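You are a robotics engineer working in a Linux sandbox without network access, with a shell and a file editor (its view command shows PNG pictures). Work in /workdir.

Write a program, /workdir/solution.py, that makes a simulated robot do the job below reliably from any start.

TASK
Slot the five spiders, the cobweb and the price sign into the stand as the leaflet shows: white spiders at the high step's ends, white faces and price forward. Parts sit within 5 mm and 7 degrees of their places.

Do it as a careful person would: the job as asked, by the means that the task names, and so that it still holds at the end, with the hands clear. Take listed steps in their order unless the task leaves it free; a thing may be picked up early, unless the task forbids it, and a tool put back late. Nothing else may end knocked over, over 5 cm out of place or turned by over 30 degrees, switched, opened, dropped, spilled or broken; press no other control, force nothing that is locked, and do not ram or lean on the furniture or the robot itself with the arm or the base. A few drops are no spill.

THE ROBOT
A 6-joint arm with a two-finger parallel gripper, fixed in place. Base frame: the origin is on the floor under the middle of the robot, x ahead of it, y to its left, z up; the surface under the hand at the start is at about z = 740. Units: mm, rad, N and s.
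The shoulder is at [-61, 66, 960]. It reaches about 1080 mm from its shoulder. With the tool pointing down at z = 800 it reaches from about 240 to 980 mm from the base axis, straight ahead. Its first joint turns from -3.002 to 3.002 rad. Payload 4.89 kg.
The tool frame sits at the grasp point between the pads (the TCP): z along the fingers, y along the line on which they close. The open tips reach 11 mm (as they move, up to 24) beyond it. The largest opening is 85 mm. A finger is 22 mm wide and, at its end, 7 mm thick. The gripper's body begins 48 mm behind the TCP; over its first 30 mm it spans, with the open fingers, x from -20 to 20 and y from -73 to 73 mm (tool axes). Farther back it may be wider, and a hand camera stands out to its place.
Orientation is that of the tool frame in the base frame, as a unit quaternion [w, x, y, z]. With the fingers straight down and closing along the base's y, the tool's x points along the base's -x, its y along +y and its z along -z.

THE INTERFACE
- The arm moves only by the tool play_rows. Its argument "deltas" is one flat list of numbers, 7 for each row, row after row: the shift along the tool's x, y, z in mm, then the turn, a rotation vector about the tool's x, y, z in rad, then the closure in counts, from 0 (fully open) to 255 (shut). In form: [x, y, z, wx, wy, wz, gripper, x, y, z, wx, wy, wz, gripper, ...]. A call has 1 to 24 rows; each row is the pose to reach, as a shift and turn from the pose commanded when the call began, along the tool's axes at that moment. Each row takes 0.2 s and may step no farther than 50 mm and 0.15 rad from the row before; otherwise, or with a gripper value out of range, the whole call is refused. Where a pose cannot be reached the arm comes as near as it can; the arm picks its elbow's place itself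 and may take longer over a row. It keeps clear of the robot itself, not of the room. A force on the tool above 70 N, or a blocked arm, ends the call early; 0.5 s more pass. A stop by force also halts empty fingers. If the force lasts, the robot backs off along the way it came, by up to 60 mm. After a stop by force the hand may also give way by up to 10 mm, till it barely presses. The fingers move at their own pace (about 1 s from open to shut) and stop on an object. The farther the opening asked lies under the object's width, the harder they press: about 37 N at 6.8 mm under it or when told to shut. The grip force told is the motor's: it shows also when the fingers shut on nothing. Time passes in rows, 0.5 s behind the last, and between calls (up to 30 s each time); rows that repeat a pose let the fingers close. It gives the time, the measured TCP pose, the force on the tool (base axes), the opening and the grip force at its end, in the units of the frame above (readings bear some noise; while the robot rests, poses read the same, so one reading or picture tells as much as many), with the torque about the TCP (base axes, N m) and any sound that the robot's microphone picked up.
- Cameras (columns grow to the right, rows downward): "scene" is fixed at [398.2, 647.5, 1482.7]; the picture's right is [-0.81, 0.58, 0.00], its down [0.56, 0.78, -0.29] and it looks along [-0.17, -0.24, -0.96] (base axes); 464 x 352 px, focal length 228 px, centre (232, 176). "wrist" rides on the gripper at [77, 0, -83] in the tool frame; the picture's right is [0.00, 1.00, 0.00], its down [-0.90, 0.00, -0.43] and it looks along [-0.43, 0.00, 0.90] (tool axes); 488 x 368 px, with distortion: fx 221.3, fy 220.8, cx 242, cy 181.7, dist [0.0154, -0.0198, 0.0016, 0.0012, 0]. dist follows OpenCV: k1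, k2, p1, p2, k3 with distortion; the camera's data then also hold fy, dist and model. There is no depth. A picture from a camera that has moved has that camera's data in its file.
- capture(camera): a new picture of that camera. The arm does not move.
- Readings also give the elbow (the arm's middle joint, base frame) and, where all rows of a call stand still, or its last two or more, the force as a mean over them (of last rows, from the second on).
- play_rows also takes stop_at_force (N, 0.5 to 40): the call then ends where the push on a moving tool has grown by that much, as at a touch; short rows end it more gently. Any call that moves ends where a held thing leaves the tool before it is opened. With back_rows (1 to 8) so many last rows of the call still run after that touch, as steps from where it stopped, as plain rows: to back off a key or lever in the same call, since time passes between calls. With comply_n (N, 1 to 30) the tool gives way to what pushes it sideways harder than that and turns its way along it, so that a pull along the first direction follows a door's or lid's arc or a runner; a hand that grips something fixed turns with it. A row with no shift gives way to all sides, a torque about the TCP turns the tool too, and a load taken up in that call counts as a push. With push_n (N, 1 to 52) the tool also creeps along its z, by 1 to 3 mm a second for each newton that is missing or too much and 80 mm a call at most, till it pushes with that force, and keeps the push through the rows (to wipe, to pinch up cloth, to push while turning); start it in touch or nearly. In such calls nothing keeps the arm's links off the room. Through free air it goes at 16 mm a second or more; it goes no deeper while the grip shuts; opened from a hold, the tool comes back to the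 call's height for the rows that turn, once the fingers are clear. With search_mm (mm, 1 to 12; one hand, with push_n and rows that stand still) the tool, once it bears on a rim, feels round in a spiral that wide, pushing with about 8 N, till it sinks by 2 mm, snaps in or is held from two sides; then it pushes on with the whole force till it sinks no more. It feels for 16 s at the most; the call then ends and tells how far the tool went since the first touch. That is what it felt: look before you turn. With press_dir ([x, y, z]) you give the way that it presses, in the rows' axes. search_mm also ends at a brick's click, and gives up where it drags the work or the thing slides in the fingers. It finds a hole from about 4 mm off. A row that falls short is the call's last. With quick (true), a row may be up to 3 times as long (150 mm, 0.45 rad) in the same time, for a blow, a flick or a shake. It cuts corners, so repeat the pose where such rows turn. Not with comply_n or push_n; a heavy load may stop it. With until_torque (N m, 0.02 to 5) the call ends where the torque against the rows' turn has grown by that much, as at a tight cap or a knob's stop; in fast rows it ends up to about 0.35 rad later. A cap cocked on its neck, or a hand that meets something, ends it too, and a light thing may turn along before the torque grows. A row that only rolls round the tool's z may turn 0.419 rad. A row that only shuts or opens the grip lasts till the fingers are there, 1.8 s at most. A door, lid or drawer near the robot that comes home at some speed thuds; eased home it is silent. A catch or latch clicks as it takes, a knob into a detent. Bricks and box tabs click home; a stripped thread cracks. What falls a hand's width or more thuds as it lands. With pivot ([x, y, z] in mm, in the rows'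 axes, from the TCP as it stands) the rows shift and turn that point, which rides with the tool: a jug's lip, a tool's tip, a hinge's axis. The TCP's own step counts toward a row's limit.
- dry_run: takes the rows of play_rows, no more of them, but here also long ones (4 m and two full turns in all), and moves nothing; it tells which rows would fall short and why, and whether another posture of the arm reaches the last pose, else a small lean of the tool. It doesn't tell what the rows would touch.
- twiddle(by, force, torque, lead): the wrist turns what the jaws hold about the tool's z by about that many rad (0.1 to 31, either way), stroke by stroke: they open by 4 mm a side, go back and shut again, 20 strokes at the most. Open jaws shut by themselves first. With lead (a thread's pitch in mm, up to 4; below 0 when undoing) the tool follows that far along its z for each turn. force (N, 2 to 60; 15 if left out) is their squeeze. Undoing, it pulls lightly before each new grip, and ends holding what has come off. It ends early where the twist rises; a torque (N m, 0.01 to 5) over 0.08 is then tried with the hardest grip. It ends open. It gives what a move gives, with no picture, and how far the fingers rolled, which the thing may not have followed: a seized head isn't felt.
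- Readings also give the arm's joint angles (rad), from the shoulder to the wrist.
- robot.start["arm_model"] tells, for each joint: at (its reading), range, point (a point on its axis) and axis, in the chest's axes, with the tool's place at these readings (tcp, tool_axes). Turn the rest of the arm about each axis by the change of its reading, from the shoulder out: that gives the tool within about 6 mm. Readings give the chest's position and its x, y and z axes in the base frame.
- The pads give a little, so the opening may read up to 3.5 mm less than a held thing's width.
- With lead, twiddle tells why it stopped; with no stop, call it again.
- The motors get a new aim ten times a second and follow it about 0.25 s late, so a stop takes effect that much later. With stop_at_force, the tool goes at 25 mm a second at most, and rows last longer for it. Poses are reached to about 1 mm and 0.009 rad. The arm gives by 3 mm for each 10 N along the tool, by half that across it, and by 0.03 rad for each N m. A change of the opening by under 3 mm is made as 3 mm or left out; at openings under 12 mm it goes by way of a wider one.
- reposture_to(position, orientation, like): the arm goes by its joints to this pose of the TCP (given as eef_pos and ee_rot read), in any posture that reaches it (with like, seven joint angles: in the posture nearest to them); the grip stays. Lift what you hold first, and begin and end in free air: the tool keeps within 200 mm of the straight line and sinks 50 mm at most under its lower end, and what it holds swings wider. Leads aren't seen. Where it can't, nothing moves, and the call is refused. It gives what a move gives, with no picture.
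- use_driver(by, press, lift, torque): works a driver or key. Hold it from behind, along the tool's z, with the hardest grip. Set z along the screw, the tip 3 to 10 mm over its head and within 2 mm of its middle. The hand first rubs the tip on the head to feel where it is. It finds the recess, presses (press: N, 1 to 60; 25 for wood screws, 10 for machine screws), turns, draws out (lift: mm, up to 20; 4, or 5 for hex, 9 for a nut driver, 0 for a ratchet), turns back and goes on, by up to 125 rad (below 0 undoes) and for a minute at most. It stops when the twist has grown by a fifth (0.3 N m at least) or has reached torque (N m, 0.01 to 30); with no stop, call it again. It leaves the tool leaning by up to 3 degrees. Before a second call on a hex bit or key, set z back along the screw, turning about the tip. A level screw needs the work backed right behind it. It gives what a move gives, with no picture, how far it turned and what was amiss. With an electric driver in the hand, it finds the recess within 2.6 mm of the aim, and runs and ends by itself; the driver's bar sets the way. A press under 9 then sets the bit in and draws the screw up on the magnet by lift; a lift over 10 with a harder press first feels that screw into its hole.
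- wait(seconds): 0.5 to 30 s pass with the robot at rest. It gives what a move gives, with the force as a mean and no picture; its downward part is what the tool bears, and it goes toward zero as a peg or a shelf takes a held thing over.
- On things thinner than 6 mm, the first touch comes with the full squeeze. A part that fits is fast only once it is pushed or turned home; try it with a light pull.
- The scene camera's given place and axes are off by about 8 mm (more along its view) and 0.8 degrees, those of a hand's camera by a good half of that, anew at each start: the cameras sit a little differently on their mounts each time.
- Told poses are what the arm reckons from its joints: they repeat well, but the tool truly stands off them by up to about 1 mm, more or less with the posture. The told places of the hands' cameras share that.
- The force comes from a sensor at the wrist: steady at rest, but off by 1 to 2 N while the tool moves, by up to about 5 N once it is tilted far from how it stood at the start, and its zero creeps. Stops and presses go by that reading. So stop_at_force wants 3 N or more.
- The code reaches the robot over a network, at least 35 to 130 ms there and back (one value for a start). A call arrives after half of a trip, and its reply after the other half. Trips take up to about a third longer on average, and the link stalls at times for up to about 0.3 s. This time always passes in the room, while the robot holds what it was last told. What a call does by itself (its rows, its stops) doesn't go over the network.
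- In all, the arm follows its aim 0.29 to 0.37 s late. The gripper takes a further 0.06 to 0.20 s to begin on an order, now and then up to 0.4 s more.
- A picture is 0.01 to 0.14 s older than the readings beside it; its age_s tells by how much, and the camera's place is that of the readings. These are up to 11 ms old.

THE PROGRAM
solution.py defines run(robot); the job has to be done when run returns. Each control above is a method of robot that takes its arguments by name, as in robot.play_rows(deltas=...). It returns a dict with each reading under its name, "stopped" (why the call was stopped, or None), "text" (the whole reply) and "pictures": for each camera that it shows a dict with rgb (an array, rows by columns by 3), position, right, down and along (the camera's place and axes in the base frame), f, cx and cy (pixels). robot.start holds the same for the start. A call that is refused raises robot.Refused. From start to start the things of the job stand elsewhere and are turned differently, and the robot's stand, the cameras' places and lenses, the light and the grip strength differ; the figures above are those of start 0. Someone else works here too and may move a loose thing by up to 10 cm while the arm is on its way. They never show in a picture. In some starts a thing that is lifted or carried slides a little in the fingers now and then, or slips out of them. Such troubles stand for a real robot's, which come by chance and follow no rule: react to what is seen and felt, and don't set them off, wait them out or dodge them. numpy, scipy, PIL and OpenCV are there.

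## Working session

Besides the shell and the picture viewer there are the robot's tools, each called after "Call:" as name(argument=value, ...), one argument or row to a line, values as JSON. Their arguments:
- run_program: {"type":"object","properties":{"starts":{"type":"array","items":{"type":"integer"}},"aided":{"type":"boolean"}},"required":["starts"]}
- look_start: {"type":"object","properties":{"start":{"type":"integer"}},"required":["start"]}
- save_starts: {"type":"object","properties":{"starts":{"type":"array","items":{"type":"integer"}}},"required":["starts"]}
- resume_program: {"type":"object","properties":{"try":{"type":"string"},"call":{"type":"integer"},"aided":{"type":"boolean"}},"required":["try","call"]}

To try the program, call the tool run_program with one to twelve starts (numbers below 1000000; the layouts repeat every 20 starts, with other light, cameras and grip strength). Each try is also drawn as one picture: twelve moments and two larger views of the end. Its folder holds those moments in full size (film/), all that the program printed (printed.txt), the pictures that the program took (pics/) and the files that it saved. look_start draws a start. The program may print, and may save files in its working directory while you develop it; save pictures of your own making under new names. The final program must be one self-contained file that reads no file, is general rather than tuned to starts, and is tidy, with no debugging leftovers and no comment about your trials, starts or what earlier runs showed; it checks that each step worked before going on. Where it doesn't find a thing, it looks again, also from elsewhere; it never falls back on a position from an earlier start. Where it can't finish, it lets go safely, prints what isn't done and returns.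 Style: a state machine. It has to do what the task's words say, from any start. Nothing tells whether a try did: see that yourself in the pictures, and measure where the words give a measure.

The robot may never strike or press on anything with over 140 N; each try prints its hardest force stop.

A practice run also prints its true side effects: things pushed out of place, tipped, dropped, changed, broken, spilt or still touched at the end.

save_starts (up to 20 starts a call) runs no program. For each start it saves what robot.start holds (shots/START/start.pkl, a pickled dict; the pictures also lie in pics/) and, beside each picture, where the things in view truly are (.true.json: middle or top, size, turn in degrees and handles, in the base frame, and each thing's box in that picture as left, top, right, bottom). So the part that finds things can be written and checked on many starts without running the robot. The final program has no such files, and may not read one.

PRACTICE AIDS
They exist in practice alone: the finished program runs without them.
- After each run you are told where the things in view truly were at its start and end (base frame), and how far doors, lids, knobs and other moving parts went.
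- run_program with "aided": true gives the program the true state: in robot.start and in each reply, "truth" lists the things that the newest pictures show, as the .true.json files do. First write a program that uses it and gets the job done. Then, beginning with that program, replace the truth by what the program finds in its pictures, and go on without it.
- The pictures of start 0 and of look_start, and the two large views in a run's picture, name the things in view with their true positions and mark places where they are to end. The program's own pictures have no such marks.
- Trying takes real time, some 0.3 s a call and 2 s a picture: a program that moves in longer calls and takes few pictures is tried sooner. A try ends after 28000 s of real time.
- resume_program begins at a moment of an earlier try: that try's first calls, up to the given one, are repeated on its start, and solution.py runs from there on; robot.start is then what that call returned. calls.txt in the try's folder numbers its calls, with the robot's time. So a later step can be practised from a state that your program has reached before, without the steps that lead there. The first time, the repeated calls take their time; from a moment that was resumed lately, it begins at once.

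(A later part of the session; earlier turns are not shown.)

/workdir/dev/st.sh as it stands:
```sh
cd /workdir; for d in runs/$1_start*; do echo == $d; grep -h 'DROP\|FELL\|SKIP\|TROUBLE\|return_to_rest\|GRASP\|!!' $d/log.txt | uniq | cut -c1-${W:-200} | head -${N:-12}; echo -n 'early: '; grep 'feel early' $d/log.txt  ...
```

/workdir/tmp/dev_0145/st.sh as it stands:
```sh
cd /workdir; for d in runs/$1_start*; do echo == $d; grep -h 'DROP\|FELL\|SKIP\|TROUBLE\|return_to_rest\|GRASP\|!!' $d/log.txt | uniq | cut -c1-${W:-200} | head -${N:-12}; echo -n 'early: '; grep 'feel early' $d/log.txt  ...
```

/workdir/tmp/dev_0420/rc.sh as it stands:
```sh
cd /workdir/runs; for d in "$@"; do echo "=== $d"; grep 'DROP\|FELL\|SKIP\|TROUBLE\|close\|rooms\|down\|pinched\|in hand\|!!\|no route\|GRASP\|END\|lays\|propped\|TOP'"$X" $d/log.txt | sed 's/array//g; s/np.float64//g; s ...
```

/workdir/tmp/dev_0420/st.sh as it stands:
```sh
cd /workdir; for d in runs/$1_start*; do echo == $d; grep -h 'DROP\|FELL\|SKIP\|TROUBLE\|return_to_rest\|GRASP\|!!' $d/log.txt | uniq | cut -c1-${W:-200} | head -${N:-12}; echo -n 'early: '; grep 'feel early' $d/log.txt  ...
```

Call:
run_program(
  starts=[1000,1001,1002,1003,1004,1005,1006,1007,1008,1009,1010,1011],
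  aided=false,
)

```text
start 1000: the program ran to its end; ended at 3100 s after 1643 calls; force stops 0; side effects: none; picture: runs/045_start1000/film.png
truly, at the start (base frame, mm): stepped display stand middle [332.0, 474.0, 772.0], turned 124.0 degrees; brown display spider middle [18.0, 661.0, 803.0], turned -40.0 degrees; brown display spider middle [517.0, 192.0, 803.0], turned -54.0 degrees; brown display spider middle [614.0, 262.0, 803.0], turned -54.0 degrees; white display spider middle [56.0, 707.0, 803.0], turned -40.0 degrees; white display spider middle [565.0, 227.0, 803.0], turned -54.0 degrees; cobweb cutout middle [93.0, 751.0, 836.0], turned -40.0 degrees; price sign middle [468.0, 157.0, 782.0], turned -54.0 degrees; spider and price board middle [541.0, 209.0, 751.0], turned -54.0 degrees; orange t-shirt middle [749.0, 380.0, 772.0], its own corners (two of the hem, then the upper outer ends) [[696.0, 321.0, 741.0], [741.0, 378.0, 741.0], [853.0, 345.0, 741.0], [656.0, 396.0, 741.0]], the middle of its top edge [824.0, 423.0, 745.0], 21% lying open; spider leaflet middle [526.0, 704.0, 873.0], turned -66.0 degrees
truly, at the end (base frame, mm): stepped display stand middle [332.0, 474.0, 772.0], turned 124.0 degrees; brown display spider middle [321.0, 466.0, 844.0], turned 124.0 degrees; brown display spider middle [516.0, 191.0, 803.0], turned -54.0 degrees; brown display spider middle [614.0, 261.0, 803.0], turned -54.0 degrees; white display spider middle [32.0, 690.0, 803.0], turned -43.0 degrees; white display spider middle [26.0, 673.0, 800.0], turned -43.0 degrees; cobweb cutout middle [287.0, 444.0, 877.0], turned 124.0 degrees; price sign middle [467.0, 156.0, 782.0], turned -54.0 degrees; spider and cobweb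 board middle [10.0, 668.0, 751.0], turned -43.0 degrees; dust cap middle [-18.0, 845.0, 760.0], turned -45.0 degrees; focus lens middle [28.0, 891.0, 763.0], turned -45.0 degrees; spacer ring middle [-67.0, 894.0, 764.0], turned -45.0 degrees; air nozzle middle [74.0, 937.0, 775.0], turned -45.0 degrees; lens parts board middle [4.0, 916.0, 751.0], turned -45.0 degrees; seal ring middle [-21.0, 940.0, 763.0], turned -45.0 degrees; lens tube middle [25.0, 986.0, 775.0], turned -45.0 degrees
carry: it slipped out of the fingers
stand_up: it slipped out of the fingers
stand_up: it slipped out of the fingers
size_up: too many tries to pick the cut-out up
stand_up: it slipped out of the fingers
take_by_faces: it slipped out of the fingers
take_by_faces: it slipped out of the fingers
size_up: too many tries to pick the cut-out up
stand_up: it slipped out of the fingers
size_up: too many tries to pick the cut-out up
size_up: too many tries to pick the cut-out up
Not done: no white spider is in slot 3.
Not done: no white spider is in slot 4.
Not done: no brown spider is in slot 5.
Not done: no brown spider is in slot 6.
Not done: no price sign is in slot 7.

start 1001: the program ran to its end; ended at 605 s after 359 calls; force stops 0; side effects: none; picture: runs/045_start1001/film.png
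truly, at the start (base frame, mm): stepped display stand middle [389.0, 326.0, 772.0], turned 128.0 degrees; brown display spider middle [120.0, 530.0, 803.0], turned -44.0 degrees; brown display spider middle [599.0, 53.0, 803.0], turned -60.0 degrees; brown display spider middle [702.0, 114.0, 803.0], turned -60.0 degrees; white display spider middle [161.0, 573.0, 803.0], turned -44.0 degrees; white display spider middle [651.0, 84.0, 803.0], turned -60.0 degrees; cobweb cutout middle [202.0, 614.0, 836.0], turned -44.0 degrees; price sign middle [547.0, 23.0, 782.0], turned -60.0 degrees; spider and cobweb board middle [141.0, 551.0, 751.0], turned -44.0 degrees; dust cap middle [53.0, 704.0, 760.0], turned -45.0 degrees; focus lens middle [99.0, 750.0, 763.0], turned -45.0 degrees
truly, at the end (base frame, mm): stepped display stand middle [389.0, 326.0, 772.0], turned 128.0 degrees; brown display spider middle [378.0, 317.0, 844.0], turned 128.0 degrees; brown display spider middle [488.0, 269.0, 799.0], turned 128.0 degrees; brown display spider middle [358.0, 434.0, 799.0], turned 128.0 degrees; white display spider middle [293.0, 426.0, 844.0], turned 128.0 degrees; white display spider middle [464.0, 209.0, 844.0], turned 128.0 degrees; cobweb cutout middle [344.0, 291.0, 877.0], turned 128.0 degrees; price sign middle [423.0, 351.0, 778.0], turned 128.0 degrees; spider leaflet middle [588.0, 496.0, 873.0], turned -52.0 degrees; spider and price board middle [627.0, 70.0, 751.0], turned -59.0 degrees; orange t-shirt middle [819.0, 239.0, 772.0], its own corners (two of the hem, then the upper outer ends) [[767.0, 179.0, 741.0], [812.0, 236.0, 741.0], [924.0, 204.0, 741.0], [726.0, 254.0, 741.0]], the middle of its top edge [894.0, 282.0, 745.0], 21% lying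 open; spider and cobweb board middle [142.0, 552.0, 751.0], turned -44.0 degrees
All seven cut-outs are in their slots.

start 1002: the program ran to its end; ended at 548 s after 325 calls; force stops 0; side effects: none; picture: runs/045_start1002/film.png
truly, at the start (base frame, mm): stepped display stand middle [395.0, 618.0, 772.0], turned -34.0 degrees; brown display spider middle [116.0, 786.0, 803.0], turned -42.0 degrees; brown display spider middle [605.0, 314.0, 803.0], turned -45.0 degrees; brown display spider middle [690.0, 399.0, 803.0], turned -45.0 degrees; white display spider middle [156.0, 831.0, 803.0], turned -42.0 degrees; white display spider middle [647.0, 357.0, 803.0], turned -45.0 degrees; cobweb cutout middle [194.0, 874.0, 836.0], turned -42.0 degrees; price sign middle [563.0, 272.0, 782.0], turned -45.0 degrees
truly, at the end (base frame, mm): stepped display stand middle [395.0, 618.0, 772.0], turned -34.0 degrees; brown display spider middle [404.0, 631.0, 844.0], turned -34.0 degrees; brown display spider middle [458.0, 524.0, 799.0], turned -34.0 degrees; brown display spider middle [284.0, 642.0, 799.0], turned -34.0 degrees; white display spider middle [289.0, 707.0, 844.0], turned -34.0 degrees; white display spider middle [517.0, 552.0, 844.0], turned -34.0 degrees; cobweb cutout middle [426.0, 663.0, 877.0], turned -34.0 degrees; price sign middle [371.0, 583.0, 778.0], turned -34.0 degrees; spider and cobweb board middle [136.0, 809.0, 751.0], turned -42.0 degrees; spider and price board middle [627.0, 336.0, 751.0], turned -45.0 degrees; spider leaflet middle [578.0, 843.0, 873.0], turned -31.0 degrees
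All seven cut-outs are in their slots.

start 1003: the program ran to its end; ended at 509 s after 311 calls; force stops 0; side effects: none; picture: runs/045_start1003/film.png
truly, at the start (base frame, mm): stepped display stand middle [335.0, 406.0, 772.0], turned 42.0 degrees; brown display spider middle [22.0, 604.0, 803.0], turned -41.0 degrees; brown display spider middle [526.0, 149.0, 803.0], turned -42.0 degrees; brown display spider middle [606.0, 239.0, 803.0], turned -42.0 degrees; white display spider middle [61.0, 649.0, 803.0], turned -41.0 degrees; white display spider middle [566.0, 194.0, 803.0], turned -42.0 degrees; cobweb cutout middle [99.0, 693.0, 836.0], turned -41.0 degrees; price sign middle [486.0, 105.0, 782.0], turned -42.0 degrees; spider and cobweb board middle [41.0, 627.0, 751.0], turned -41.0 degrees; dust cap middle [18.0, 810.0, 760.0], turned -45.0 degrees; focus lens middle [64.0, 856.0, 763.0], turned -45.0 degrees; air nozzle middle [110.0, 902.0, 775.0], turned -45.0 degrees; spacer ring middle [-32.0, 859.0, 764.0], turned -45.0 degrees; lens parts board middle [39.0, 880.0, 751.0], turned -45.0 degrees; seal ring middle [14.0, 905.0, 763.0], turned -45.0 degrees
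truly, at the end (base frame, mm): stepped display stand middle [335.0, 406.0, 772.0], turned 42.0 degrees; brown display spider middle [441.0, 445.0, 799.0], turned 42.0 degrees; brown display spider middle [284.0, 305.0, 799.0], turned 42.0 degrees; brown display spider middle [325.0, 418.0, 844.0], turned 42.0 degrees; white display spider middle [429.0, 509.0, 844.0], turned 42.0 degrees; white display spider middle [223.0, 325.0, 844.0], turned 42.0 degrees; cobweb cutout middle [297.0, 449.0, 877.0], turned 42.0 degrees; price sign middle [363.0, 375.0, 778.0], turned 41.0 degrees; spider and price board middle [548.0, 174.0, 751.0], turned -42.0 degrees; orange t-shirt middle [784.0, 345.0, 772.0], its own corners (two of the hem, then the upper outer ends) [[731.0, 285.0, 741.0], [776.0, 343.0, 741.0], [888.0, 310.0, 741.0], [691.0, 360.0, 741.0]], the middle of its top edge [859.0, 388.0, 745.0], 21% lying open; spider leaflet middle [610.0, 685.0, 873.0], turned -49.0 degrees
All seven cut-outs are in their slots.

start 1004: the program ran to its end; ended at 1413 s after 872 calls; force stops 0; side effects: none; picture: runs/045_start1004/film.png
truly, at the start (base frame, mm): stepped display stand middle [395.0, 449.0, 772.0], turned -43.0 degrees; brown display spider middle [54.0, 630.0, 803.0], turned -46.0 degrees; brown display spider middle [532.0, 124.0, 803.0], turned -60.0 degrees; brown display spider middle [635.0, 185.0, 803.0], turned -60.0 degrees; white display spider middle [97.0, 671.0, 803.0], turned -46.0 degrees; white display spider middle [583.0, 154.0, 803.0], turned -60.0 degrees; cobweb cutout middle [139.0, 711.0, 836.0], turned -46.0 degrees; price sign middle [480.0, 93.0, 782.0], turned -60.0 degrees; spider and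 cobweb board middle [75.0, 650.0, 751.0], turned -46.0 degrees
truly, at the end (base frame, mm): stepped display stand middle [395.0, 449.0, 772.0], turned -43.0 degrees; brown display spider middle [289.0, 489.0, 799.0], turned -43.0 degrees; brown display spider middle [444.0, 347.0, 799.0], turned -43.0 degrees; brown display spider middle [404.0, 460.0, 844.0], turned -42.0 degrees; white display spider middle [303.0, 553.0, 844.0], turned -43.0 degrees; white display spider middle [506.0, 366.0, 844.0], turned -43.0 degrees; cobweb cutout middle [431.0, 489.0, 877.0], turned -43.0 degrees; price sign middle [363.0, 419.0, 761.0], turned -33.0 degrees; spider leaflet middle [590.0, 656.0, 873.0], turned -35.0 degrees; spider and price board middle [558.0, 139.0, 751.0], turned -60.0 degrees; spider and cobweb board middle [78.0, 648.0, 751.0], turned -49.0 degrees; orange t-shirt middle [784.0, 345.0, 772.0], its own corners (two of the hem, then the upper outer ends) [[731.0, 285.0, 741.0], [776.0, 343.0, 741.0], [888.0, 310.0, 741.0], [691.0, 360.0, 741.0]], the middle of its top edge [859.0, 388.0, 745.0], 21% lying open
carry: it slipped out of the fingers
carry: it slipped out of the fingers
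carry: it slipped out of the fingers
stand_up: it slipped out of the fingers
put_off: the hand cannot get at the fallen price sign
put_off: the hand cannot get at the fallen price sign
put_off: the hand cannot get at the fallen price sign
put_off: the hand cannot get at the fallen price sign
Not done: no price sign is in slot 7.

start 1005: the program ran to its end; ended at 915 s after 573 calls; force stops 0; side effects: none; picture: runs/045_start1005/film.png
truly, at the start (base frame, mm): stepped display stand middle [331.0, 401.0, 772.0], turned -146.0 degrees; brown display spider middle [6.0, 639.0, 803.0], turned -44.0 degrees; brown display spider middle [448.0, 202.0, 803.0], turned -51.0 degrees; brown display spider middle [541.0, 278.0, 803.0], turned -51.0 degrees; white display spider middle [48.0, 682.0, 803.0], turned -44.0 degrees; white display spider middle [494.0, 240.0, 803.0], turned -51.0 degrees; cobweb cutout middle [88.0, 723.0, 836.0], turned -44.0 degrees; price sign middle [401.0, 165.0, 782.0], turned -51.0 degrees; spider and price board middle [471.0, 221.0, 751.0], turned -51.0 degrees
truly, at the end (base frame, mm): stepped display stand middle [334.0, 399.0, 772.0], turned -147.0 degrees; brown display spider middle [399.0, 491.0, 799.0], turned -147.0 degrees; brown display spider middle [223.0, 376.0, 799.0], turned -147.0 degrees; brown display spider middle [341.0, 387.0, 844.0], turned -147.0 degrees; white display spider middle [226.0, 311.0, 844.0], turned -147.0 degrees; white display spider middle [457.0, 463.0, 844.0], turned -146.0 degrees; cobweb cutout middle [363.0, 353.0, 877.0], turned -146.0 degrees; price sign middle [311.0, 433.0, 778.0], turned -147.0 degrees; spider and cobweb board middle [28.0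, 661.0, 751.0], turned -45.0 degrees; spider leaflet middle [504.0, 766.0, 873.0], turned -36.0 degrees; spider and price board middle [472.0, 222.0, 751.0], turned -51.0 degrees
return_to_rest: too many tries to slot the cut-out in
carry: it slipped out of the fingers
All seven cut-outs are in their slots.

start 1006: the program ran to its end; ended at 558 s after 330 calls; force stops 0; side effects: none; picture: runs/045_start1006/film.png
truly, at the start (base frame, mm): stepped display stand middle [510.0, 456.0, 772.0], turned -48.0 degrees; brown display spider middle [227.0, 631.0, 803.0], turned -32.0 degrees; brown display spider middle [663.0, 117.0, 803.0], turned -44.0 degrees; brown display spider middle [747.0, 203.0, 803.0], turned -44.0 degrees; white display spider middle [259.0, 681.0, 803.0], turned -32.0 degrees; white display spider middle [705.0, 160.0, 803.0], turned -44.0 degrees; cobweb cutout middle [290.0, 730.0, 836.0], turned -32.0 degrees; price sign middle [621.0, 74.0, 782.0], turned -44.0 degrees; spider and cobweb board middle [243.0, 656.0, 751.0], turned -32.0 degrees
truly, at the end (base frame, mm): stepped display stand middle [510.0, 456.0, 772.0], turned -48.0 degrees; brown display spider middle [409.0, 506.0, 799.0], turned -48.0 degrees; brown display spider middle [548.0, 349.0, 799.0], turned -48.0 degrees; brown display spider middle [520.0, 465.0, 844.0], turned -48.0 degrees; white display spider middle [429.0, 568.0, 844.0], turned -48.0 degrees; white display spider middle [612.0, 362.0, 844.0], turned -48.0 degrees; cobweb cutout middle [550.0, 491.0, 877.0], turned -48.0 degrees; price sign middle [478.0, 428.0, 778.0], turned -48.0 degrees; spider and cobweb board middle [243.0, 657.0, 751.0], turned -32.0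 degrees; spider and price board middle [687.0, 141.0, 751.0], turned -44.0 degrees; spider leaflet middle [745.0, 660.0, 873.0], turned -32.0 degrees
All seven cut-outs are in their slots.

start 1007: the program ran to its end; ended at 750 s after 460 calls; force stops 0; side effects: none; picture: runs/045_start1007/film.png
truly, at the start (base frame, mm): stepped display stand middle [410.0, 505.0, 772.0], turned 102.0 degrees; brown display spider middle [158.0, 706.0, 803.0], turned -40.0 degrees; brown display spider middle [621.0, 185.0, 803.0], turned -47.0 degrees; brown display spider middle [708.0, 267.0, 803.0], turned -47.0 degrees; white display spider middle [196.0, 752.0, 803.0], turned -40.0 degrees; white display spider middle [665.0, 226.0, 803.0], turned -47.0 degrees; cobweb cutout middle [233.0, 797.0, 836.0], turned -40.0 degrees; price sign middle [578.0, 144.0, 782.0], turned -47.0 degrees; spider and price board middle [643.0, 206.0, 751.0], turned -47.0 degrees
truly, at the end (base frame, mm): stepped display stand middle [410.0, 505.0, 772.0], turned 102.0 degrees; brown display spider middle [396.0, 502.0, 844.0], turned 102.0 degrees; brown display spider middle [429.0, 616.0, 799.0], turned 102.0 degrees; brown display spider middle [474.0, 411.0, 799.0], turned 102.0 degrees; white display spider middle [368.0, 637.0, 844.0], turned 102.0 degrees; white display spider middle [426.0, 367.0, 844.0], turned 102.0 degrees; cobweb cutout middle [358.0, 494.0, 877.0], turned 102.0 degrees; price sign middle [452.0, 514.0, 778.0], turned 102.0 degrees; spider leaflet middle [650.0, 752.0, 873.0], turned -52.0 degrees; orange t-shirt middle [855.0, 415.0, 772.0], its own corners (two of the hem, then the upper outer ends) [[802.0, 356.0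, 741.0], [847.0, 413.0, 741.0], [959.0, 381.0, 741.0], [762.0, 431.0, 741.0]], the middle of its top edge [930.0, 459.0, 745.0], 21% lying open; spider and price board middle [643.0, 206.0, 751.0], turned -47.0 degrees
carry: it slipped out of the fingers
lay_down: it slipped out of the fingers
All seven cut-outs are in their slots.

start 1008: the program ran to its end; ended at 576 s after 326 calls; force stops 0; side effects: none; picture: runs/045_start1008/film.png
truly, at the start (base frame, mm): stepped display stand middle [408.0, 556.0, 772.0], turned 78.0 degrees; brown display spider middle [172.0, 723.0, 803.0], turned -39.0 degrees; brown display spider middle [624.0, 228.0, 803.0], turned -54.0 degrees; brown display spider middle [722.0, 298.0, 803.0], turned -54.0 degrees; white display spider middle [210.0, 770.0, 803.0], turned -39.0 degrees; white display spider middle [673.0, 263.0, 803.0], turned -54.0 degrees; cobweb cutout middle [247.0, 814.0, 836.0], turned -39.0 degrees; price sign middle [575.0, 193.0, 782.0], turned -54.0 degrees
truly, at the end (base frame, mm): stepped display stand middle [408.0, 556.0, 772.0], turned 78.0 degrees; brown display spider middle [392.0, 559.0, 844.0], turned 78.0 degrees; brown display spider middle [427.0, 445.0, 799.0], turned 78.0 degrees; brown display spider middle [471.0, 650.0, 799.0], turned 78.0 degrees; white display spider middle [365.0, 424.0, 844.0], turned 78.0 degrees; white display spider middle [423.0, 694.0, 844.0], turned 78.0 degrees; cobweb cutout middle [355.0, 567.0, 877.0], turned 78.0 degrees; price sign middle [449.0, 547.0, 778.0], turned 78.0 degrees; spider leaflet middle [673.0, 787.0, 873.0], turned -44.0 degrees; spider and price board middle [651.0, 247.0, 751.0],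 turned -54.0 degrees; orange t-shirt middle [890.0, 451.0, 772.0], its own corners (two of the hem, then the upper outer ends) [[838.0, 391.0, 741.0], [882.0, 449.0, 741.0], [994.0, 416.0, 741.0], [797.0, 466.0, 741.0]], the middle of its top edge [965.0, 494.0, 745.0], 21% lying open
All seven cut-outs are in their slots.

start 1009: the program ran to its end; ended at 616 s after 446 calls; force stops 0; side effects: none; picture: runs/045_start1009/film.png
truly, at the start (base frame, mm): stepped display stand middle [290.0, 418.0, 772.0], turned -6.0 degrees; brown display spider middle [6.0, 629.0, 803.0], turned -50.0 degrees; brown display spider middle [490.0, 163.0, 803.0], turned -47.0 degrees; brown display spider middle [577.0, 246.0, 803.0], turned -47.0 degrees; white display spider middle [52.0, 668.0, 803.0], turned -50.0 degrees; white display spider middle [533.0, 204.0, 803.0], turned -47.0 degrees; cobweb cutout middle [97.0, 705.0, 836.0], turned -50.0 degrees; price sign middle [446.0, 122.0, 782.0], turned -47.0 degrees; spider and price board middle [511.0, 184.0, 751.0], turned -47.0 degrees; folded orange t-shirt middle [717.0, 32.0, 771.0], turned -44.0 degrees; folded orange t-shirt middle [722.0, 42.0, 750.0], turned -46.0 degrees; orange t-shirt middle [749.0, 380.0, 772.0], its own corners (two of the hem, then the upper outer ends) [[696.0, 321.0, 741.0], [741.0, 378.0, 741.0], [853.0, 345.0, 741.0], [656.0, 396.0, 741.0]], the middle of its top edge [824.0, 423.0, 745.0], 21% lying open
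truly, at the end (base frame, mm): stepped display stand middle [290.0, 418.0, 772.0], turned -6.0 degrees; brown display spider middle [389.0, 365.0, 799.0], turned -6.0 degrees; brown display spider middle [181.0, 388.0, 799.0], turned -6.0 degrees; brown display spider middle [291.0, 432.0, 844.0], turned -6.0 degrees; white display spider middle [154.0, 447.0, 844.0], turned -6.0 degrees; white display spider middle [429.0, 417.0, 844.0], turned -7.0 degrees; cobweb cutout middle [296.0, 472.0, 877.0], turned -6.0 degrees; price sign middle [286.0, 376.0, 778.0], turned -6.0 degrees; spider and price board middle [511.0, 184.0, 751.0], turned -47.0 degrees
carry: it slipped out of the fingers
carry: it slipped out of the fingers
All seven cut-outs are in their slots.

start 1010: the program ran to its end; ended at 1976 s after 784 calls; force stops 0; side effects: none; picture: runs/045_start1010/film.png
truly, at the start (base frame, mm): stepped display stand middle [476.0, 168.0, 772.0], turned -147.0 degrees; brown display spider middle [395.0, 519.0, 803.0], turned -94.0 degrees; brown display spider middle [569.0, -150.0, 803.0], turned -71.0 degrees; white display spider middle [455.0, 515.0, 803.0], turned -94.0 degrees; white display spider middle [512.0, -169.0, 803.0], turned -71.0 degrees; cobweb cutout middle [513.0, 511.0, 836.0], turned -94.0 degrees; spider and cobweb board middle [425.0, 517.0, 751.0], turned -94.0 degrees; dust cap middle [535.0, 660.0, 760.0], turned -90.0 degrees; focus lens middle [600.0, 660.0, 763.0], turned -90.0 degrees; spacer ring middle [535.0, 730.0, 764.0], turned -90.0 degrees
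truly, at the end (base frame, mm): stepped display stand middle [476.0, 168.0, 772.0], turned -147.0 degrees; brown display spider middle [528.0, 199.0, 856.0], turned -147.0 degrees; brown display spider middle [569.0, -150.0, 803.0], turned -71.0 degrees; white display spider middle [456.0, 515.0, 803.0], turned -94.0 degrees; white display spider middle [512.0, -169.0, 803.0], turned -71.0 degrees; cobweb cutout middle [507.0, 121.0, 877.0], turned -147.0 degrees; spider leaflet middle [816.0, 175.0, 873.0], turned -95.0 degrees
regrip: it slipped out of the fingers
search: the dropped brown spider was not found
search: the dropped brown spider was not found
search: the dropped brown spider was not found
search: the dropped brown spider was not found
Not done: no brown spider is in slot 2.
Not done: no white spider is in slot 3.
Not done: no white spider is in slot 4.
Not done: no brown spider is in slot 5.
Not done: no brown spider is in slot 6.
Not done: no price sign is in slot 7.

start 1011: the program ran to its end; ended at 621 s after 341 calls; force stops 0; side effects: none; picture: runs/045_start1011/film.png
truly, at the start (base frame, mm): stepped display stand middle [561.0, 499.0, 772.0], turned -39.0 degrees; brown display spider middle [212.0, 619.0, 803.0], turned -28.0 degrees; brown display spider middle [742.0, 184.0, 803.0], turned -39.0 degrees; brown display spider middle [818.0, 278.0, 803.0], turned -39.0 degrees; white display spider middle [240.0, 672.0, 803.0], turned -28.0 degrees; white display spider middle [780.0, 231.0, 803.0], turned -39.0 degrees; cobweb cutout middle [267.0, 723.0, 836.0], turned -28.0 degrees; price sign middle [705.0, 138.0, 782.0], turned -39.0 degrees
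truly, at the end (base frame, mm): stepped display stand middle [561.0, 499.0, 772.0], turned -39.0 degrees; brown display spider middle [570.0, 510.0, 844.0], turned -39.0 degrees; brown display spider middle [453.0, 531.0, 799.0], turned -38.0 degrees; brown display spider middle [616.0, 400.0, 799.0], turned -39.0 degrees; white display spider middle [462.0, 596.0, 844.0], turned -39.0 degrees; white display spider middle [677.0, 423.0, 844.0], turned -39.0 degrees; cobweb cutout middle [595.0, 541.0, 877.0], turned -39.0 degrees; price sign middle [535.0, 466.0, 778.0], turned -39.0 degrees; spider and price board middle [764.0, 211.0, 751.0], turned -39.0 degrees; spider leaflet middle [774.0, 677.0, 873.0], turned -63.0 degrees; spider and cobweb board middle [227.0, 647.0, 751.0], turned -28.0 degrees
All seven cut-outs are in their slots.
```

```bash
cd /workdir; N=8 W=150 sh dev/st.sh 045
```

```text
== runs/045_start1000
DROP white spider carry 281.8 moved [ -0.68   0.25 139.8 ]
  FELL 0.95 (array([589.09, 245.03, 798.23]), array([49.9, 40.1])) [] from [564.44 226.68 790.37]
DROP white spider stand_up 380.9 moved [-555.26  425.31   37.06]
  FELL 0.94 (array([ 33.86, 688.33, 800.13]), array([51.38, 38.63])) [] from [  9.02 650.93 790.37]
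DROP white spider stand_up 519.1 moved [-547.08  433.84  128.58]
  FELL 0.93 (array([ 30.27, 697.72, 796.01]), array([60.17, 29.83])) [] from [ 20.23 657.4  790.37]
  FELL 0.93 (array([ 35.63, 685.71, 797.27]), array([62.36, 27.64])) [] from [ 17.31 661.13 803.37]
  FELL 0.93 (array([ 26.09, 684.09, 795.62]), array([59.18, 30.82])) [] from [ 17.31 661.13 803.37]
early: 8 0 4 0 0 0 
 pull: -1.2 -0.8 -0.3 picks 3 pecks 21 placed 2 checks 2 noroute 0
== runs/045_start1001
early: -0 3 -0 -0 -0 -0 9 0 4 -0 -0 10 0 -0 36 0 0 
 pull: -0.4 -0.9 -0.8 -0.7 -0.5 -1.3 -1.4 picks 7 pecks 7 placed 7 checks 7 noroute 0
== runs/045_start1002
early: 0 0 -0 0 0 -0 0 -0 -0 0 0 -0 
 pull: -1.6 -0.6 -0.3 -0.6 -1.2 -0.3 -0.3 picks 7 pecks 7 placed 7 checks 7 noroute 0
== runs/045_start1003
early: 0 0 0 -0 -0 -0 0 0 0 -0 -0 -0 
 pull: -0.3 -1.0 -1.2 -0.8 -0.1 -0.4 -0.6 picks 7 pecks 7 placed 7 checks 7 noroute 0
== runs/045_start1004
DROP cobweb carry 123.1 moved [ 55.14 -50.79 144.5 ]
  FELL 0.29 (array([ 33.97, 671.77, 842.8 ]), array([ 93.65, 137.67])) [] from [195.04 661.13 839.32]
  FELL 0.38 (array([100.35, 616.6 , 737.79]), array([ 9.61, 91.13])) [] from [195.04 661.13 839.32]
  FELL 0.91 (array([159.49, 688.35, 835.27]), array([89.1 ,  0.92])) [] from [195.04 661.13 839.32]
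DROP brown spider carry 580.5 moved [  0.53   0.3  120.4 ]
DROP price sign carry 746.4 moved [-114.18  246.25  165.5 ]
  FELL 0.93 (array([407.5 , 312.14, 750.03]), array([19.46, 70.59])) [] from [365.53 341.19 773.82]
  FELL 0.96 (array([295.29, 334.37, 740.27]), array([ 0.66, 90.57])) [] from [289.86 335.14 742.32]
early: 30 -0 -0 -0 0 6 -0 0 -0 -0 0 0 
 pull: -0.9 -0.1 -0.9 -0.3 -0.6 -0.6 0.0 -0.8 -0.7 picks 9 pecks 7 placed 6 checks 6 noroute 0
== runs/045_start1005
> return_to_rest 1 t 224.7 call 125
> return_to_rest 1 t 293.4 call 179
> return_to_rest 1 t 367.9 call 235
> return_to_rest 1 t 440.4 call 289
TROUBLE return_to_rest too many tries to slot the cut-out in
DROP white spider carry 561.5 moved [ 132.56 -284.86  167.1 ]
  FELL 0.92 (array([205.38, 426.19, 754.93]), array([13.6 , 78.45])) [] from [181.23 397.63 790.36]
early: 30 0 0 -0 7 0 -0 0 -0 0 -0 -0 -0 0 -0 -0 5 -0 -0 10 -0 -0 8 -0 0 
 pull: -0.6 -0.8 -0.1 -1.1 -0.7 -0.1 -0.7 picks 8 pecks 31 placed 6 checks 7 noroute 0
== runs/045_start1006
early: -0 0 0 -0 0 -0 0 -0 0 0 -0 0 
 pull: -0.7 -0.4 -0.2 -0.9 -0.8 0.0 -0.4 picks 7 pecks 8 placed 7 checks 7 noroute 0
== runs/045_start1007
DROP brown spider carry 397.0 moved [-54.56  40.86 151.1 ]
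  FELL 0.98 (array([663.88, 356.92, 750.97]), array([ 11.74, 101.74])) [] from [653.95 308.3  791.02]
DROP brown spider lay_down 482.9 moved [-45.58  44.16  92.44]
  FELL 0.98 (array([670.85, 333.03, 755.86]), array([11.31, 97.8 ])) [] from [664.31 364.97 791.02]
early: -0 40 0 0 -0 2 0 4 0 0 0 31 -0 0 
 pull: -0.9 -0.9 -1.0 -0.7 -0.9 -1.5 -1.4 picks 7 pecks 7 placed 6 checks 7 noroute 0
== runs/045_start1008
early: 0 0 -0 0 0 0 0 0 0 -0 -0 -0 
 pull: -1.2 -0.9 -1.2 -1.0 -0.7 -0.9 -0.2 picks 7 pecks 7 placed 7 checks 7 noroute 0
== runs/045_start1009
DROP cobweb carry 119.8 moved [ -0.31   0.23 114.5 ]
DROP brown spider carry 212.0 moved [ -0.59   0.21 135.6 ]
early: 4 -0 -0 0 -0 0 0 10 -0 0 -0 -0 -0 0 
 pull: -0.3 -0.4 -0.3 -0.6 -1.4 -1.2 -0.8 -0.8 -1.1 picks 9 pecks 7 placed 7 checks 7 noroute 3
== runs/045_start1010
> return_to_rest 1 t 257.7 call 158
> return_to_rest 1 t 330.5 call 218
DROP brown spider regrip 350.6 moved [ 160.63 -300.74   51.  ]
  FELL 0.45 (array([506.18, 207.99, 820.57]), array([77.71, 45.25])) [] from [585.31 236.16 790.58]
  FELL 0.41 (array([542.  , 183.78, 836.81]), array([ 8.13, 89.83])) [] from [585.31 236.16 790.58]
  FELL 0.44 (array([532.67, 177.82, 813.71]), array([83.96, 14.07])) [] from [585.31 236.16 790.58]
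  FELL 0.36 (array([603.91, 261.05, 774.9 ]), array([66.99, 61.  ])) [] from [585.31 236.16 790.58]
  FELL 0.33 (array([731.62, 125.55, 794.68]), array([91.83,  3.36])) [] from [585.31 236.16 790.58]
early: 0 -0 0 0 -0 -0 0 0 -0 0 
 pull: -0.9 -0.1 picks 2 pecks 17 placed 1 checks 1 noroute 0
== runs/045_start1011
early: 0 0 0 -0 -0 0 0 0 -0 0 -0 -0 
 pull: -0.5 -0.8 -0.7 -0.5 -0.2 -1.8 -1.1 picks 7 pecks 7 placed 7 checks 7 noroute 0
```

```bash
cd /workdir; grep -v 'dry\|cand\|\[v0\|\[v1' runs/045_start1000/log.txt | sed 's/array//g; s/np.float64//g; s/  */ /g' | awk '/carry 2/{f=1} f' | cut -c1-170 | head -150
```

```text
> carry 2 t 278.5 call 158
DROP white spider carry 281.8 moved [ -0.68 0.25 139.8 ]
> note_drop 2 t 281.8 call 160
 parts [('whi', ([ 55., 706.]), -40, 0.89), ('pri', ([469., 157.]), -55, 0.92), ('bro', ([614., 262.]), -54, 0.86), ('bro', ([516., 192.]), -54, 0.85)]
> search 2 t 289.0 call 164
 FELL 0.95 (([589.09, 245.03, 798.23]), ([49.9, 40.1])) [] from [564.44 226.68 790.37]
> size_up 2 t 310.2 call 177
 close 0.95 [-0.06 -0.47 0.26 0.07 0.03 0.1 ] tilt [49.96 40.04] middle [588.87 244.92 798.76]
> take_by_faces 2 t 341.2 call 190
> pinch 2 t 341.2 call 190
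 rooms [ 17. 21. 10. 14. 2. 16. -35. -1. -25.]
 holders [(-19, False)]
 down [ 0.31 0.3 -0.72 -0.18 -0.26 0.03] [90. 45. 0.] [ 0.1 1.1 -0.6]
 pinched 66.8 41.1 [ 0.7 0.6 -0.1]
> stand_up 2 t 360.2 call 202
 holders [(-19, False)]
DROP white spider stand_up 380.9 moved [-555.26 425.31 37.06]
> note_drop 2 t 380.9 call 209
> search 2 t 380.9 call 209
 FELL 0.94 (([ 33.86, 688.33, 800.13]), ([51.38, 38.63])) [] from [ 9.02 650.93 790.37]
> size_up 2 t 404.0 call 222
 close 0.95 [-0.08 -0.18 -0.01 -0.07 -0.11 -0.14] tilt [51.3 38.7] middle [ 33.67 688.37 800.19]
> take_by_faces 2 t 435.7 call 235
> pinch 2 t 435.7 call 235
 rooms [ 28. 19. 32. 12. 34. 34. -36. 2. -32.]
 holders [(-19, False)]
 down [-0.04 0.77 0.14 0.03 -0.14 0.23] [90. 45. 0.] [-0.6 0.8 0.3]
 pinched 67.2 41.4 [-0.4 1.1 0.5]
> stand_up 2 t 457.9 call 248
 holders [(-19, False)]
 in hand False 0.68 [-0.78 0. -1.08 -0. 1.01 -0. ] 66.8
 peck [0. 0.] [-0.33 -0.23 -0.53] [-1.07 0.85 1.78]
 push [-0.22 -0.23 -0.64] [-0.26 1. 1.68]
 peck [0.2 1. ] [ 0.09 0.73 -0.58] [0.2 0.18 1.43]
 push [ 0.02 0.88 -0.63] [ 0.61 -0.35 1.79]
 peck [0.8 0.8] [ 0.53 0.48 -0.38] [0.73 0.29 0.69]
 peck [1. 1.2] [ 0.86 1.63 -0.43] [-0.63 0.11 1.13]
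 peck [-0.2 0. ] [-0.66 -0.48 -0.42] [ 0.17 -0.37 0.12]
 peck [1. 0.] [ 1.6 -0.08 -0.28] [0.32 0.03 1.55]
 peck [-0.6 1.2] [-0.75 1.22 -0.41] [0.14 0.33 0.82]
 peck [0.2 0. ] [ 0.27 0.16 -0.4 ] [-0.17 -0.56 0.99]
> stand_up 2 t 515.8 call 292
 holders [(-20, False)]
DROP white spider stand_up 519.1 moved [-547.08 433.84 128.58]
> note_drop 2 t 519.1 call 296
> search 2 t 519.1 call 296
 FELL 0.93 (([ 30.27, 697.72, 796.01]), ([60.17, 29.83])) [] from [ 20.23 657.4 790.37]
> size_up 2 t 543.1 call 309
 close 0.95 [ 0.01 0.04 0.08 -0.09 -0.09 -0.11] tilt [60.09 29.91] middle [ 30.32 697.86 796.03]
> take_by_faces 2 t 574.5 call 322
> pinch 2 t 574.5 call 322
 rooms [ 26. 23. 28. 15. 30. 30. -54. -17. -83.]
 holders [(-19, False)]
 down [-0.24 -0.03 -0.98 -0.2 -0.45 0.1 ] [90. 45. 0.] [0.6 0.7 2. ]
 pinched 66.8 40.3 [0.2 0.8 0.6]
> stand_up 2 t 597.1 call 335
 holders [(-19, False)]
 in hand False 0.67 [-0.75 0. 0.23 -0. -0.07 0. ] 66.8
 peck [0. 0.] [ 0.42 -0.19 -4.89] [ 0.38 -0.04 0.35]
 push [-0.09 0.41 -8.25] [-0.64 -0.4 2.64]
 stood [-1.18 0.1 -8.19 0.09 -0.04 -0.38] [1.3 1. 4.7]
> choose 2 t 622.8 call 352
 chose white spider [ 17.31 661.13] [-137.6 1.7 64. ] [ 0. 0. 24.] [180. -0. 0.] roll [-1.01 1.51 1.51]
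> sight 2 t 622.8 call 355
 sight 0.34 [ 0.35 11.96 0.15 4.14 -0.05 -3.74] 
> doubt 2 t 631.0 call 359
> size_up 2 t 631.0 call 359
 close 0.2 [-6.96 0.25 3.57 1.06 2.73 1.81] tilt [91.1 2.93] middle [ 13.4 663.64 805.87]
> search 2 t 654.0 call 372
 FELL 0.93 (([ 35.63, 685.71, 797.27]), ([62.36, 27.64])) [] from [ 17.31 661.13 803.37]
> size_up 2 t 679.9 call 385
 close 0.94 [-0.01 0.08 -0.1 -0.08 -0.09 -0.03] tilt [62.28 27.72] middle [ 35.62 685.84 797.11]
> take_by_faces 2 t 710.7 call 398
> pinch 2 t 710.7 call 398
 rooms [ 34. 31. 36. 23. 38. 38. -58. -12. -94.]
 holders [(-19, False)]
 down [-0.29 0.37 -0.25 -0.08 0.05 -0.24] [90. 45. 0.] [0.1 0.6 0.6]
 pinched 66.8 40.7 [0.5 1.1 0.3]
> stand_up 2 t 732.5 call 411
 holders [(-19, False)]
 in hand False 0.65 [-0.81 0. -0.56 0. 1.18 -0. ] 66.8
 peck [0. 0.] [ 0.23 -0.14 -3.79] [-1. 0.07 1.19]
 push [ 0.03 -0.29 -10.57] [-0.34 -0.27 1.47]
 stood [-1.01 -0.11 -9.69 0.3 -0.14 -0.27] [0.7 1.4 1.2]
> choose 2 t 759.5 call 430
 chose white spider [ 17.31 661.13] [-137.6 1.7 64. ] [ 0. 0. 24.] [180. -0. 0.] roll [-1.01 1.51 1.51]
> sight 2 t 759.5 call 433
 sight 0.28 [ 1.27 -2.92 0.06 -4.18 0. 2.79] 
> doubt 2 t 767.6 call 437
> size_up 2 t 767.6 call 437
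 close 0.3 [-7.61 11.09 3.96 8.25 1.04 0.36] tilt [98.25 8.31] middle [ 14.82 668.57 805.82]
> search 2 t 790.7 call 450
 FELL 0.93 (([ 26.09, 684.09, 795.62]), ([59.18, 30.82])) [] from [ 17.31 661.13 803.37]
> size_up 2 t 816.0 call 463
 close 0.94 [ 0.24 0.05 -0.1 -0.05 -0.03 0.02] tilt [59.13 30.87] middle [ 26.27 683.97 795.48]
> take_by_faces 2 t 847.5 call 476
> pinch 2 t 847.5 call 476
 rooms [ 40. 35. 42. 27. 44. 43. -53. -15. -78.]
 holders [(-19, False)]
 down [-0.13 0.07 -0.44 0.17 0.07 0.05] [90. 45. 0.] [0.8 1.8 0.3]
 pinched 66.8 41.5 [0.9 1.8 2.6]
> stand_up 2 t 870.3 call 489
 holders [(-18, False)]
 in hand False 0.64 [-0.88 0. -0.1 -0. 0.22 -0. ] 66.8
 peck [0. 0.] [ 0.07 -0.3 -4.57] [0.97 0.7 0.12]
 push [-0.33 -0.42 -8.35] [ 0.51 -0.01 3.49]
 stood [-1.77 0.17 -8.17 0. 0.07 -0.32] [1.2 1.1 4.8]
> choose 2 t 897.4 call 506
 chose white spider [ 17.31 661.13] [-137.6 1.7 64. ] [ 0. 0. 24.] [180. -0. 0.] roll [-1.01 1.51 1.51]
> sight 2 t 897.4 call 509
 sight 0.34 [ 0.93 1.99 0.04 3.73 -0.02 -2.86] 
> doubt 2 t 905.3 call 513
> size_up 2 t 905.3 call 513
 close 0.3 [ 3.03 6.47 -7.39 2.72 -4.04 1.35] tilt [92.67 4.87] middle [ 19.67 664.52 794.81]
> search 2 t 928.5 call 526
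 FELL 0.89 (([ 27.49, 676.31, 798.45]), ([66.44, 23.56])) [] from [ 17.31 661.13 803.37]
> size_up 2 t 953.9 call 539
TROUBLE size_up too many tries to pick the cut-out up
> back_off 2 t 953.9 call 539
> survey 2 t 962.8 call 541
 parts [('bro', ([614., 261.]), -54, 0.86), ('bro', ([516., 191.]), -54, 0.6)]
 parts [('bro', ([614., 261.]), -54, 0.86), ('bro', ([516., 191.]), -54, 0.6)]
 parts [('bro', ([614., 261.]), -54, 0.86), ('bro', ([516., 191.]), -54, 0.6)]
 parts [('bro', ([614., 261.]), -54, 0.86), ('bro', ([516., 191.]), -54, 0.6)]
 parts [('pri', ([468., 157.]), -55, 0.92), ('bro', ([614., 261.]), -54, 0.86), ('bro', ([516., 192.]), -54, 0.84)]
 parts [('pri', ([468., 157.]), -55, 0.92), ('bro', ([614., 261.]), -54, 0.86), ('bro', ([516., 192.]), -54, 0.84)]
 parts [('pri', ([468., 157.]), -55, 0.92), ('bro', ([614., 261.]), -54, 0.86), ('bro', ([516., 192.]), -54, 0.84)]
 parts [('pri', ([468., 157.]), -55, 0.92), ('bro', ([614., 261.]), -54, 0.86), ('bro', ([516., 192.]), -54, 0.84)]
 parts [('pri', ([468., 157.]), -55, 0.92), ('bro', ([614., 261.]), -54, 0.86), ('bro', ([516., 192.]), -54, 0.84)]
 parts [('pri', ([468., 157.]), -53, 0.93), ('bro', ([516., 191.]), -54, 0.88), ('bro', ([614., 261.]), -54, 0.86)]
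 parts [('pri', ([468., 157.]), -53, 0.93), ('bro', ([516., 191.]), -54, 0.88), ('bro', ([614., 261.]), -54, 0.86)]
 parts [('pri', ([468., 157.]), -53, 0.93), ('bro', ([516., 191.]), -54, 0.88), ('bro', ([614., 261.]), -54, 0.86)]
> search 2 t 1084.1 call 603
 FELL 0.86 (([ 27.46, 676.18, 798.77]), ([66.4, 23.6])) [] from [ 27.74 676.62 799.36]
> size_up 2 t 1109.7 call 616
 close 0.94 [ 0.03 0.19 -0.18 0.04 -0.01 0.02] tilt [66.44 23.56] middle [ 27.53 676.22 798.55]
> take_by_faces 2 t 1141.2 call 629
 by faces 42 [180. -0. 0.]
 TOP FAILED [ -0.63 0.42 -51.79 0.32 0.2 -0.24] [ 0.7 0.4 -0.6]
> size_up 2 t 1153.1 call 636
 close 0.94 [-0. -0.14 0.2 -0.1 -0. -0. ] tilt [66.34 23.66] middle [ 27.55 676.25 798.75]
> take_by_faces 2 t 1176.0 call 649
 by faces 42 [180. -0. 0.]
 TOP FAILED [ -0.06 -0.22 -42.07 0.23 0.3 0.19] [ 1.8 1. -0.3]
> size_up 2 t 1189.4 call 656
 close 0.94 [-0.04 0.04 -0.64 -0.21 0.06 0.04] tilt [66.13 23.87] middle [ 27.52 676.2 798.07]
> take_by_faces 2 t 1212.5 call 669
 by faces 42 [180. -0. 0.]
 TOP FAILED [ -0.5 -0.24 -53.18 0.26 0.27 -0.15] [ 0.8 1.2 -1. ]
> pinch 2 t 1224.3 call 676
```

```bash
cd /workdir; cat tmp/show.py; grep -n 'v0[0-9][0-9]\|^> stand_up\|^> sight\|^> search' runs/045_start1000/log.txt | tr '\n' ' ' | sed 's/ t [0-9.]* call [0-9]*//g; s/[0-9]*: *//g' | cut -c1-1200; ls runs/045_start1000/pics | head -5; ls runs/045_start1000/pics | wc -l
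```

```text
import sys,pickle,cv2,numpy as np
def load(f): return pickle.load(open(f,'rb'))
def mont(files,out,scale=2,cols=2):
    ims=[]
    for f in files:
        im=load(f)['pic']['rgb'][:,:,::-1] if f.endswith('pkl') else cv2.imread(f)
        im=cv2.resize(im,None,fx=scale,fy=scale,interpolation=cv2.INTER_CUBIC); cv2.putText(im,f.split('/')[-1],(5,20),0,0.6,(0,255,255),1); ims.append(im)
    H=max(i.shape[0] for i in ims); W=max(i.shape[1] for i in ims)
    ims=[cv2.copyMakeBorder(i,0,H-i.shape[0],0,W-i.shape[1],0) for i in ims]
    while len(ims)%cols: ims.append(np.zeros_like(ims[0]))
    cv2.imwrite(out,np.vstack([np.hstack(ims[i:i+cols]) for i in range(0,len(ims),cols)]))
if __name__=='__main__': mont(sys.argv[4:],sys.argv[1],float(sys.argv[2]),int(sys.argv[3]))
[v001] [v002] [v003] [v004] [v005] [v006] [v007] [v008] [v009] [v010] [v011] > sight 0 [v012] [v013] [v014] [v015] [v016] > sight 1 [v017] [v018] [v019] [v020] [v021] [v022] [v023] > sight 2 [v024] [v025] > search 2 [v026] [v027] [v028] [v029] [v030] [v031] [v032] > stand_up 2 > search 2 [v033] [v034] [v035] [v036] [v037] [v038] [v039] > stand_up 2 [v040] > stand_up 2 > search 2 [v041] [v042] [v043] [v044] [v045] [v046] [v047] > stand_up 2 [v048] > sight 2 [v049] [v050] [v051] [v052] > search 2 [v053] [v054] [v055] [v056] [v057] [v058] [v059] > stand_up 2 [v060] > sight 2 [v061] [v062] [v063] [v064] > search 2 [v065] [v066] [v067] [v068] [v069] [v070] [v071] > stand_up 2 [v072] > sight 2 [v073] [v074] [v075] [v076] > search 2 [v077] [v078] [v079] [v080] [v081] [v082] [v083] [v084] [v085] [v086] [v087] [v088] [v089] [v090] [v091] > search 2 [v092] [v093] [v094] [v095] [v096] [v097] [v098] [v099] > stand_up 2 > search 2 > search 2 > search 2 > search 2 > stand_up 2 > sight 2 > search 2 > stand_up 2 > sight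 2 > search 2 > sight 2 > search 2 > stand_up 2 > search 2 > stand_up 2 > sight 2 > search 2 > stand_up 2 > sight 2 > search 2 > stand_up 2 > sight 2 > search 2 > stand_up 2 > sight
000_scene.json
000_scene.png
000_wrist.json
000_wrist.png
001_scene.json
530
```

```bash
cd /workdir/runs/045_start1000; python ../../tmp/show.py /workdir/tmp/a.png 1.3 3 v017.pkl v036.pkl v040.pkl v044.pkl v048.pkl v049.pkl v056.pkl v060.pkl v068.pkl
```

```text
(no output)
```

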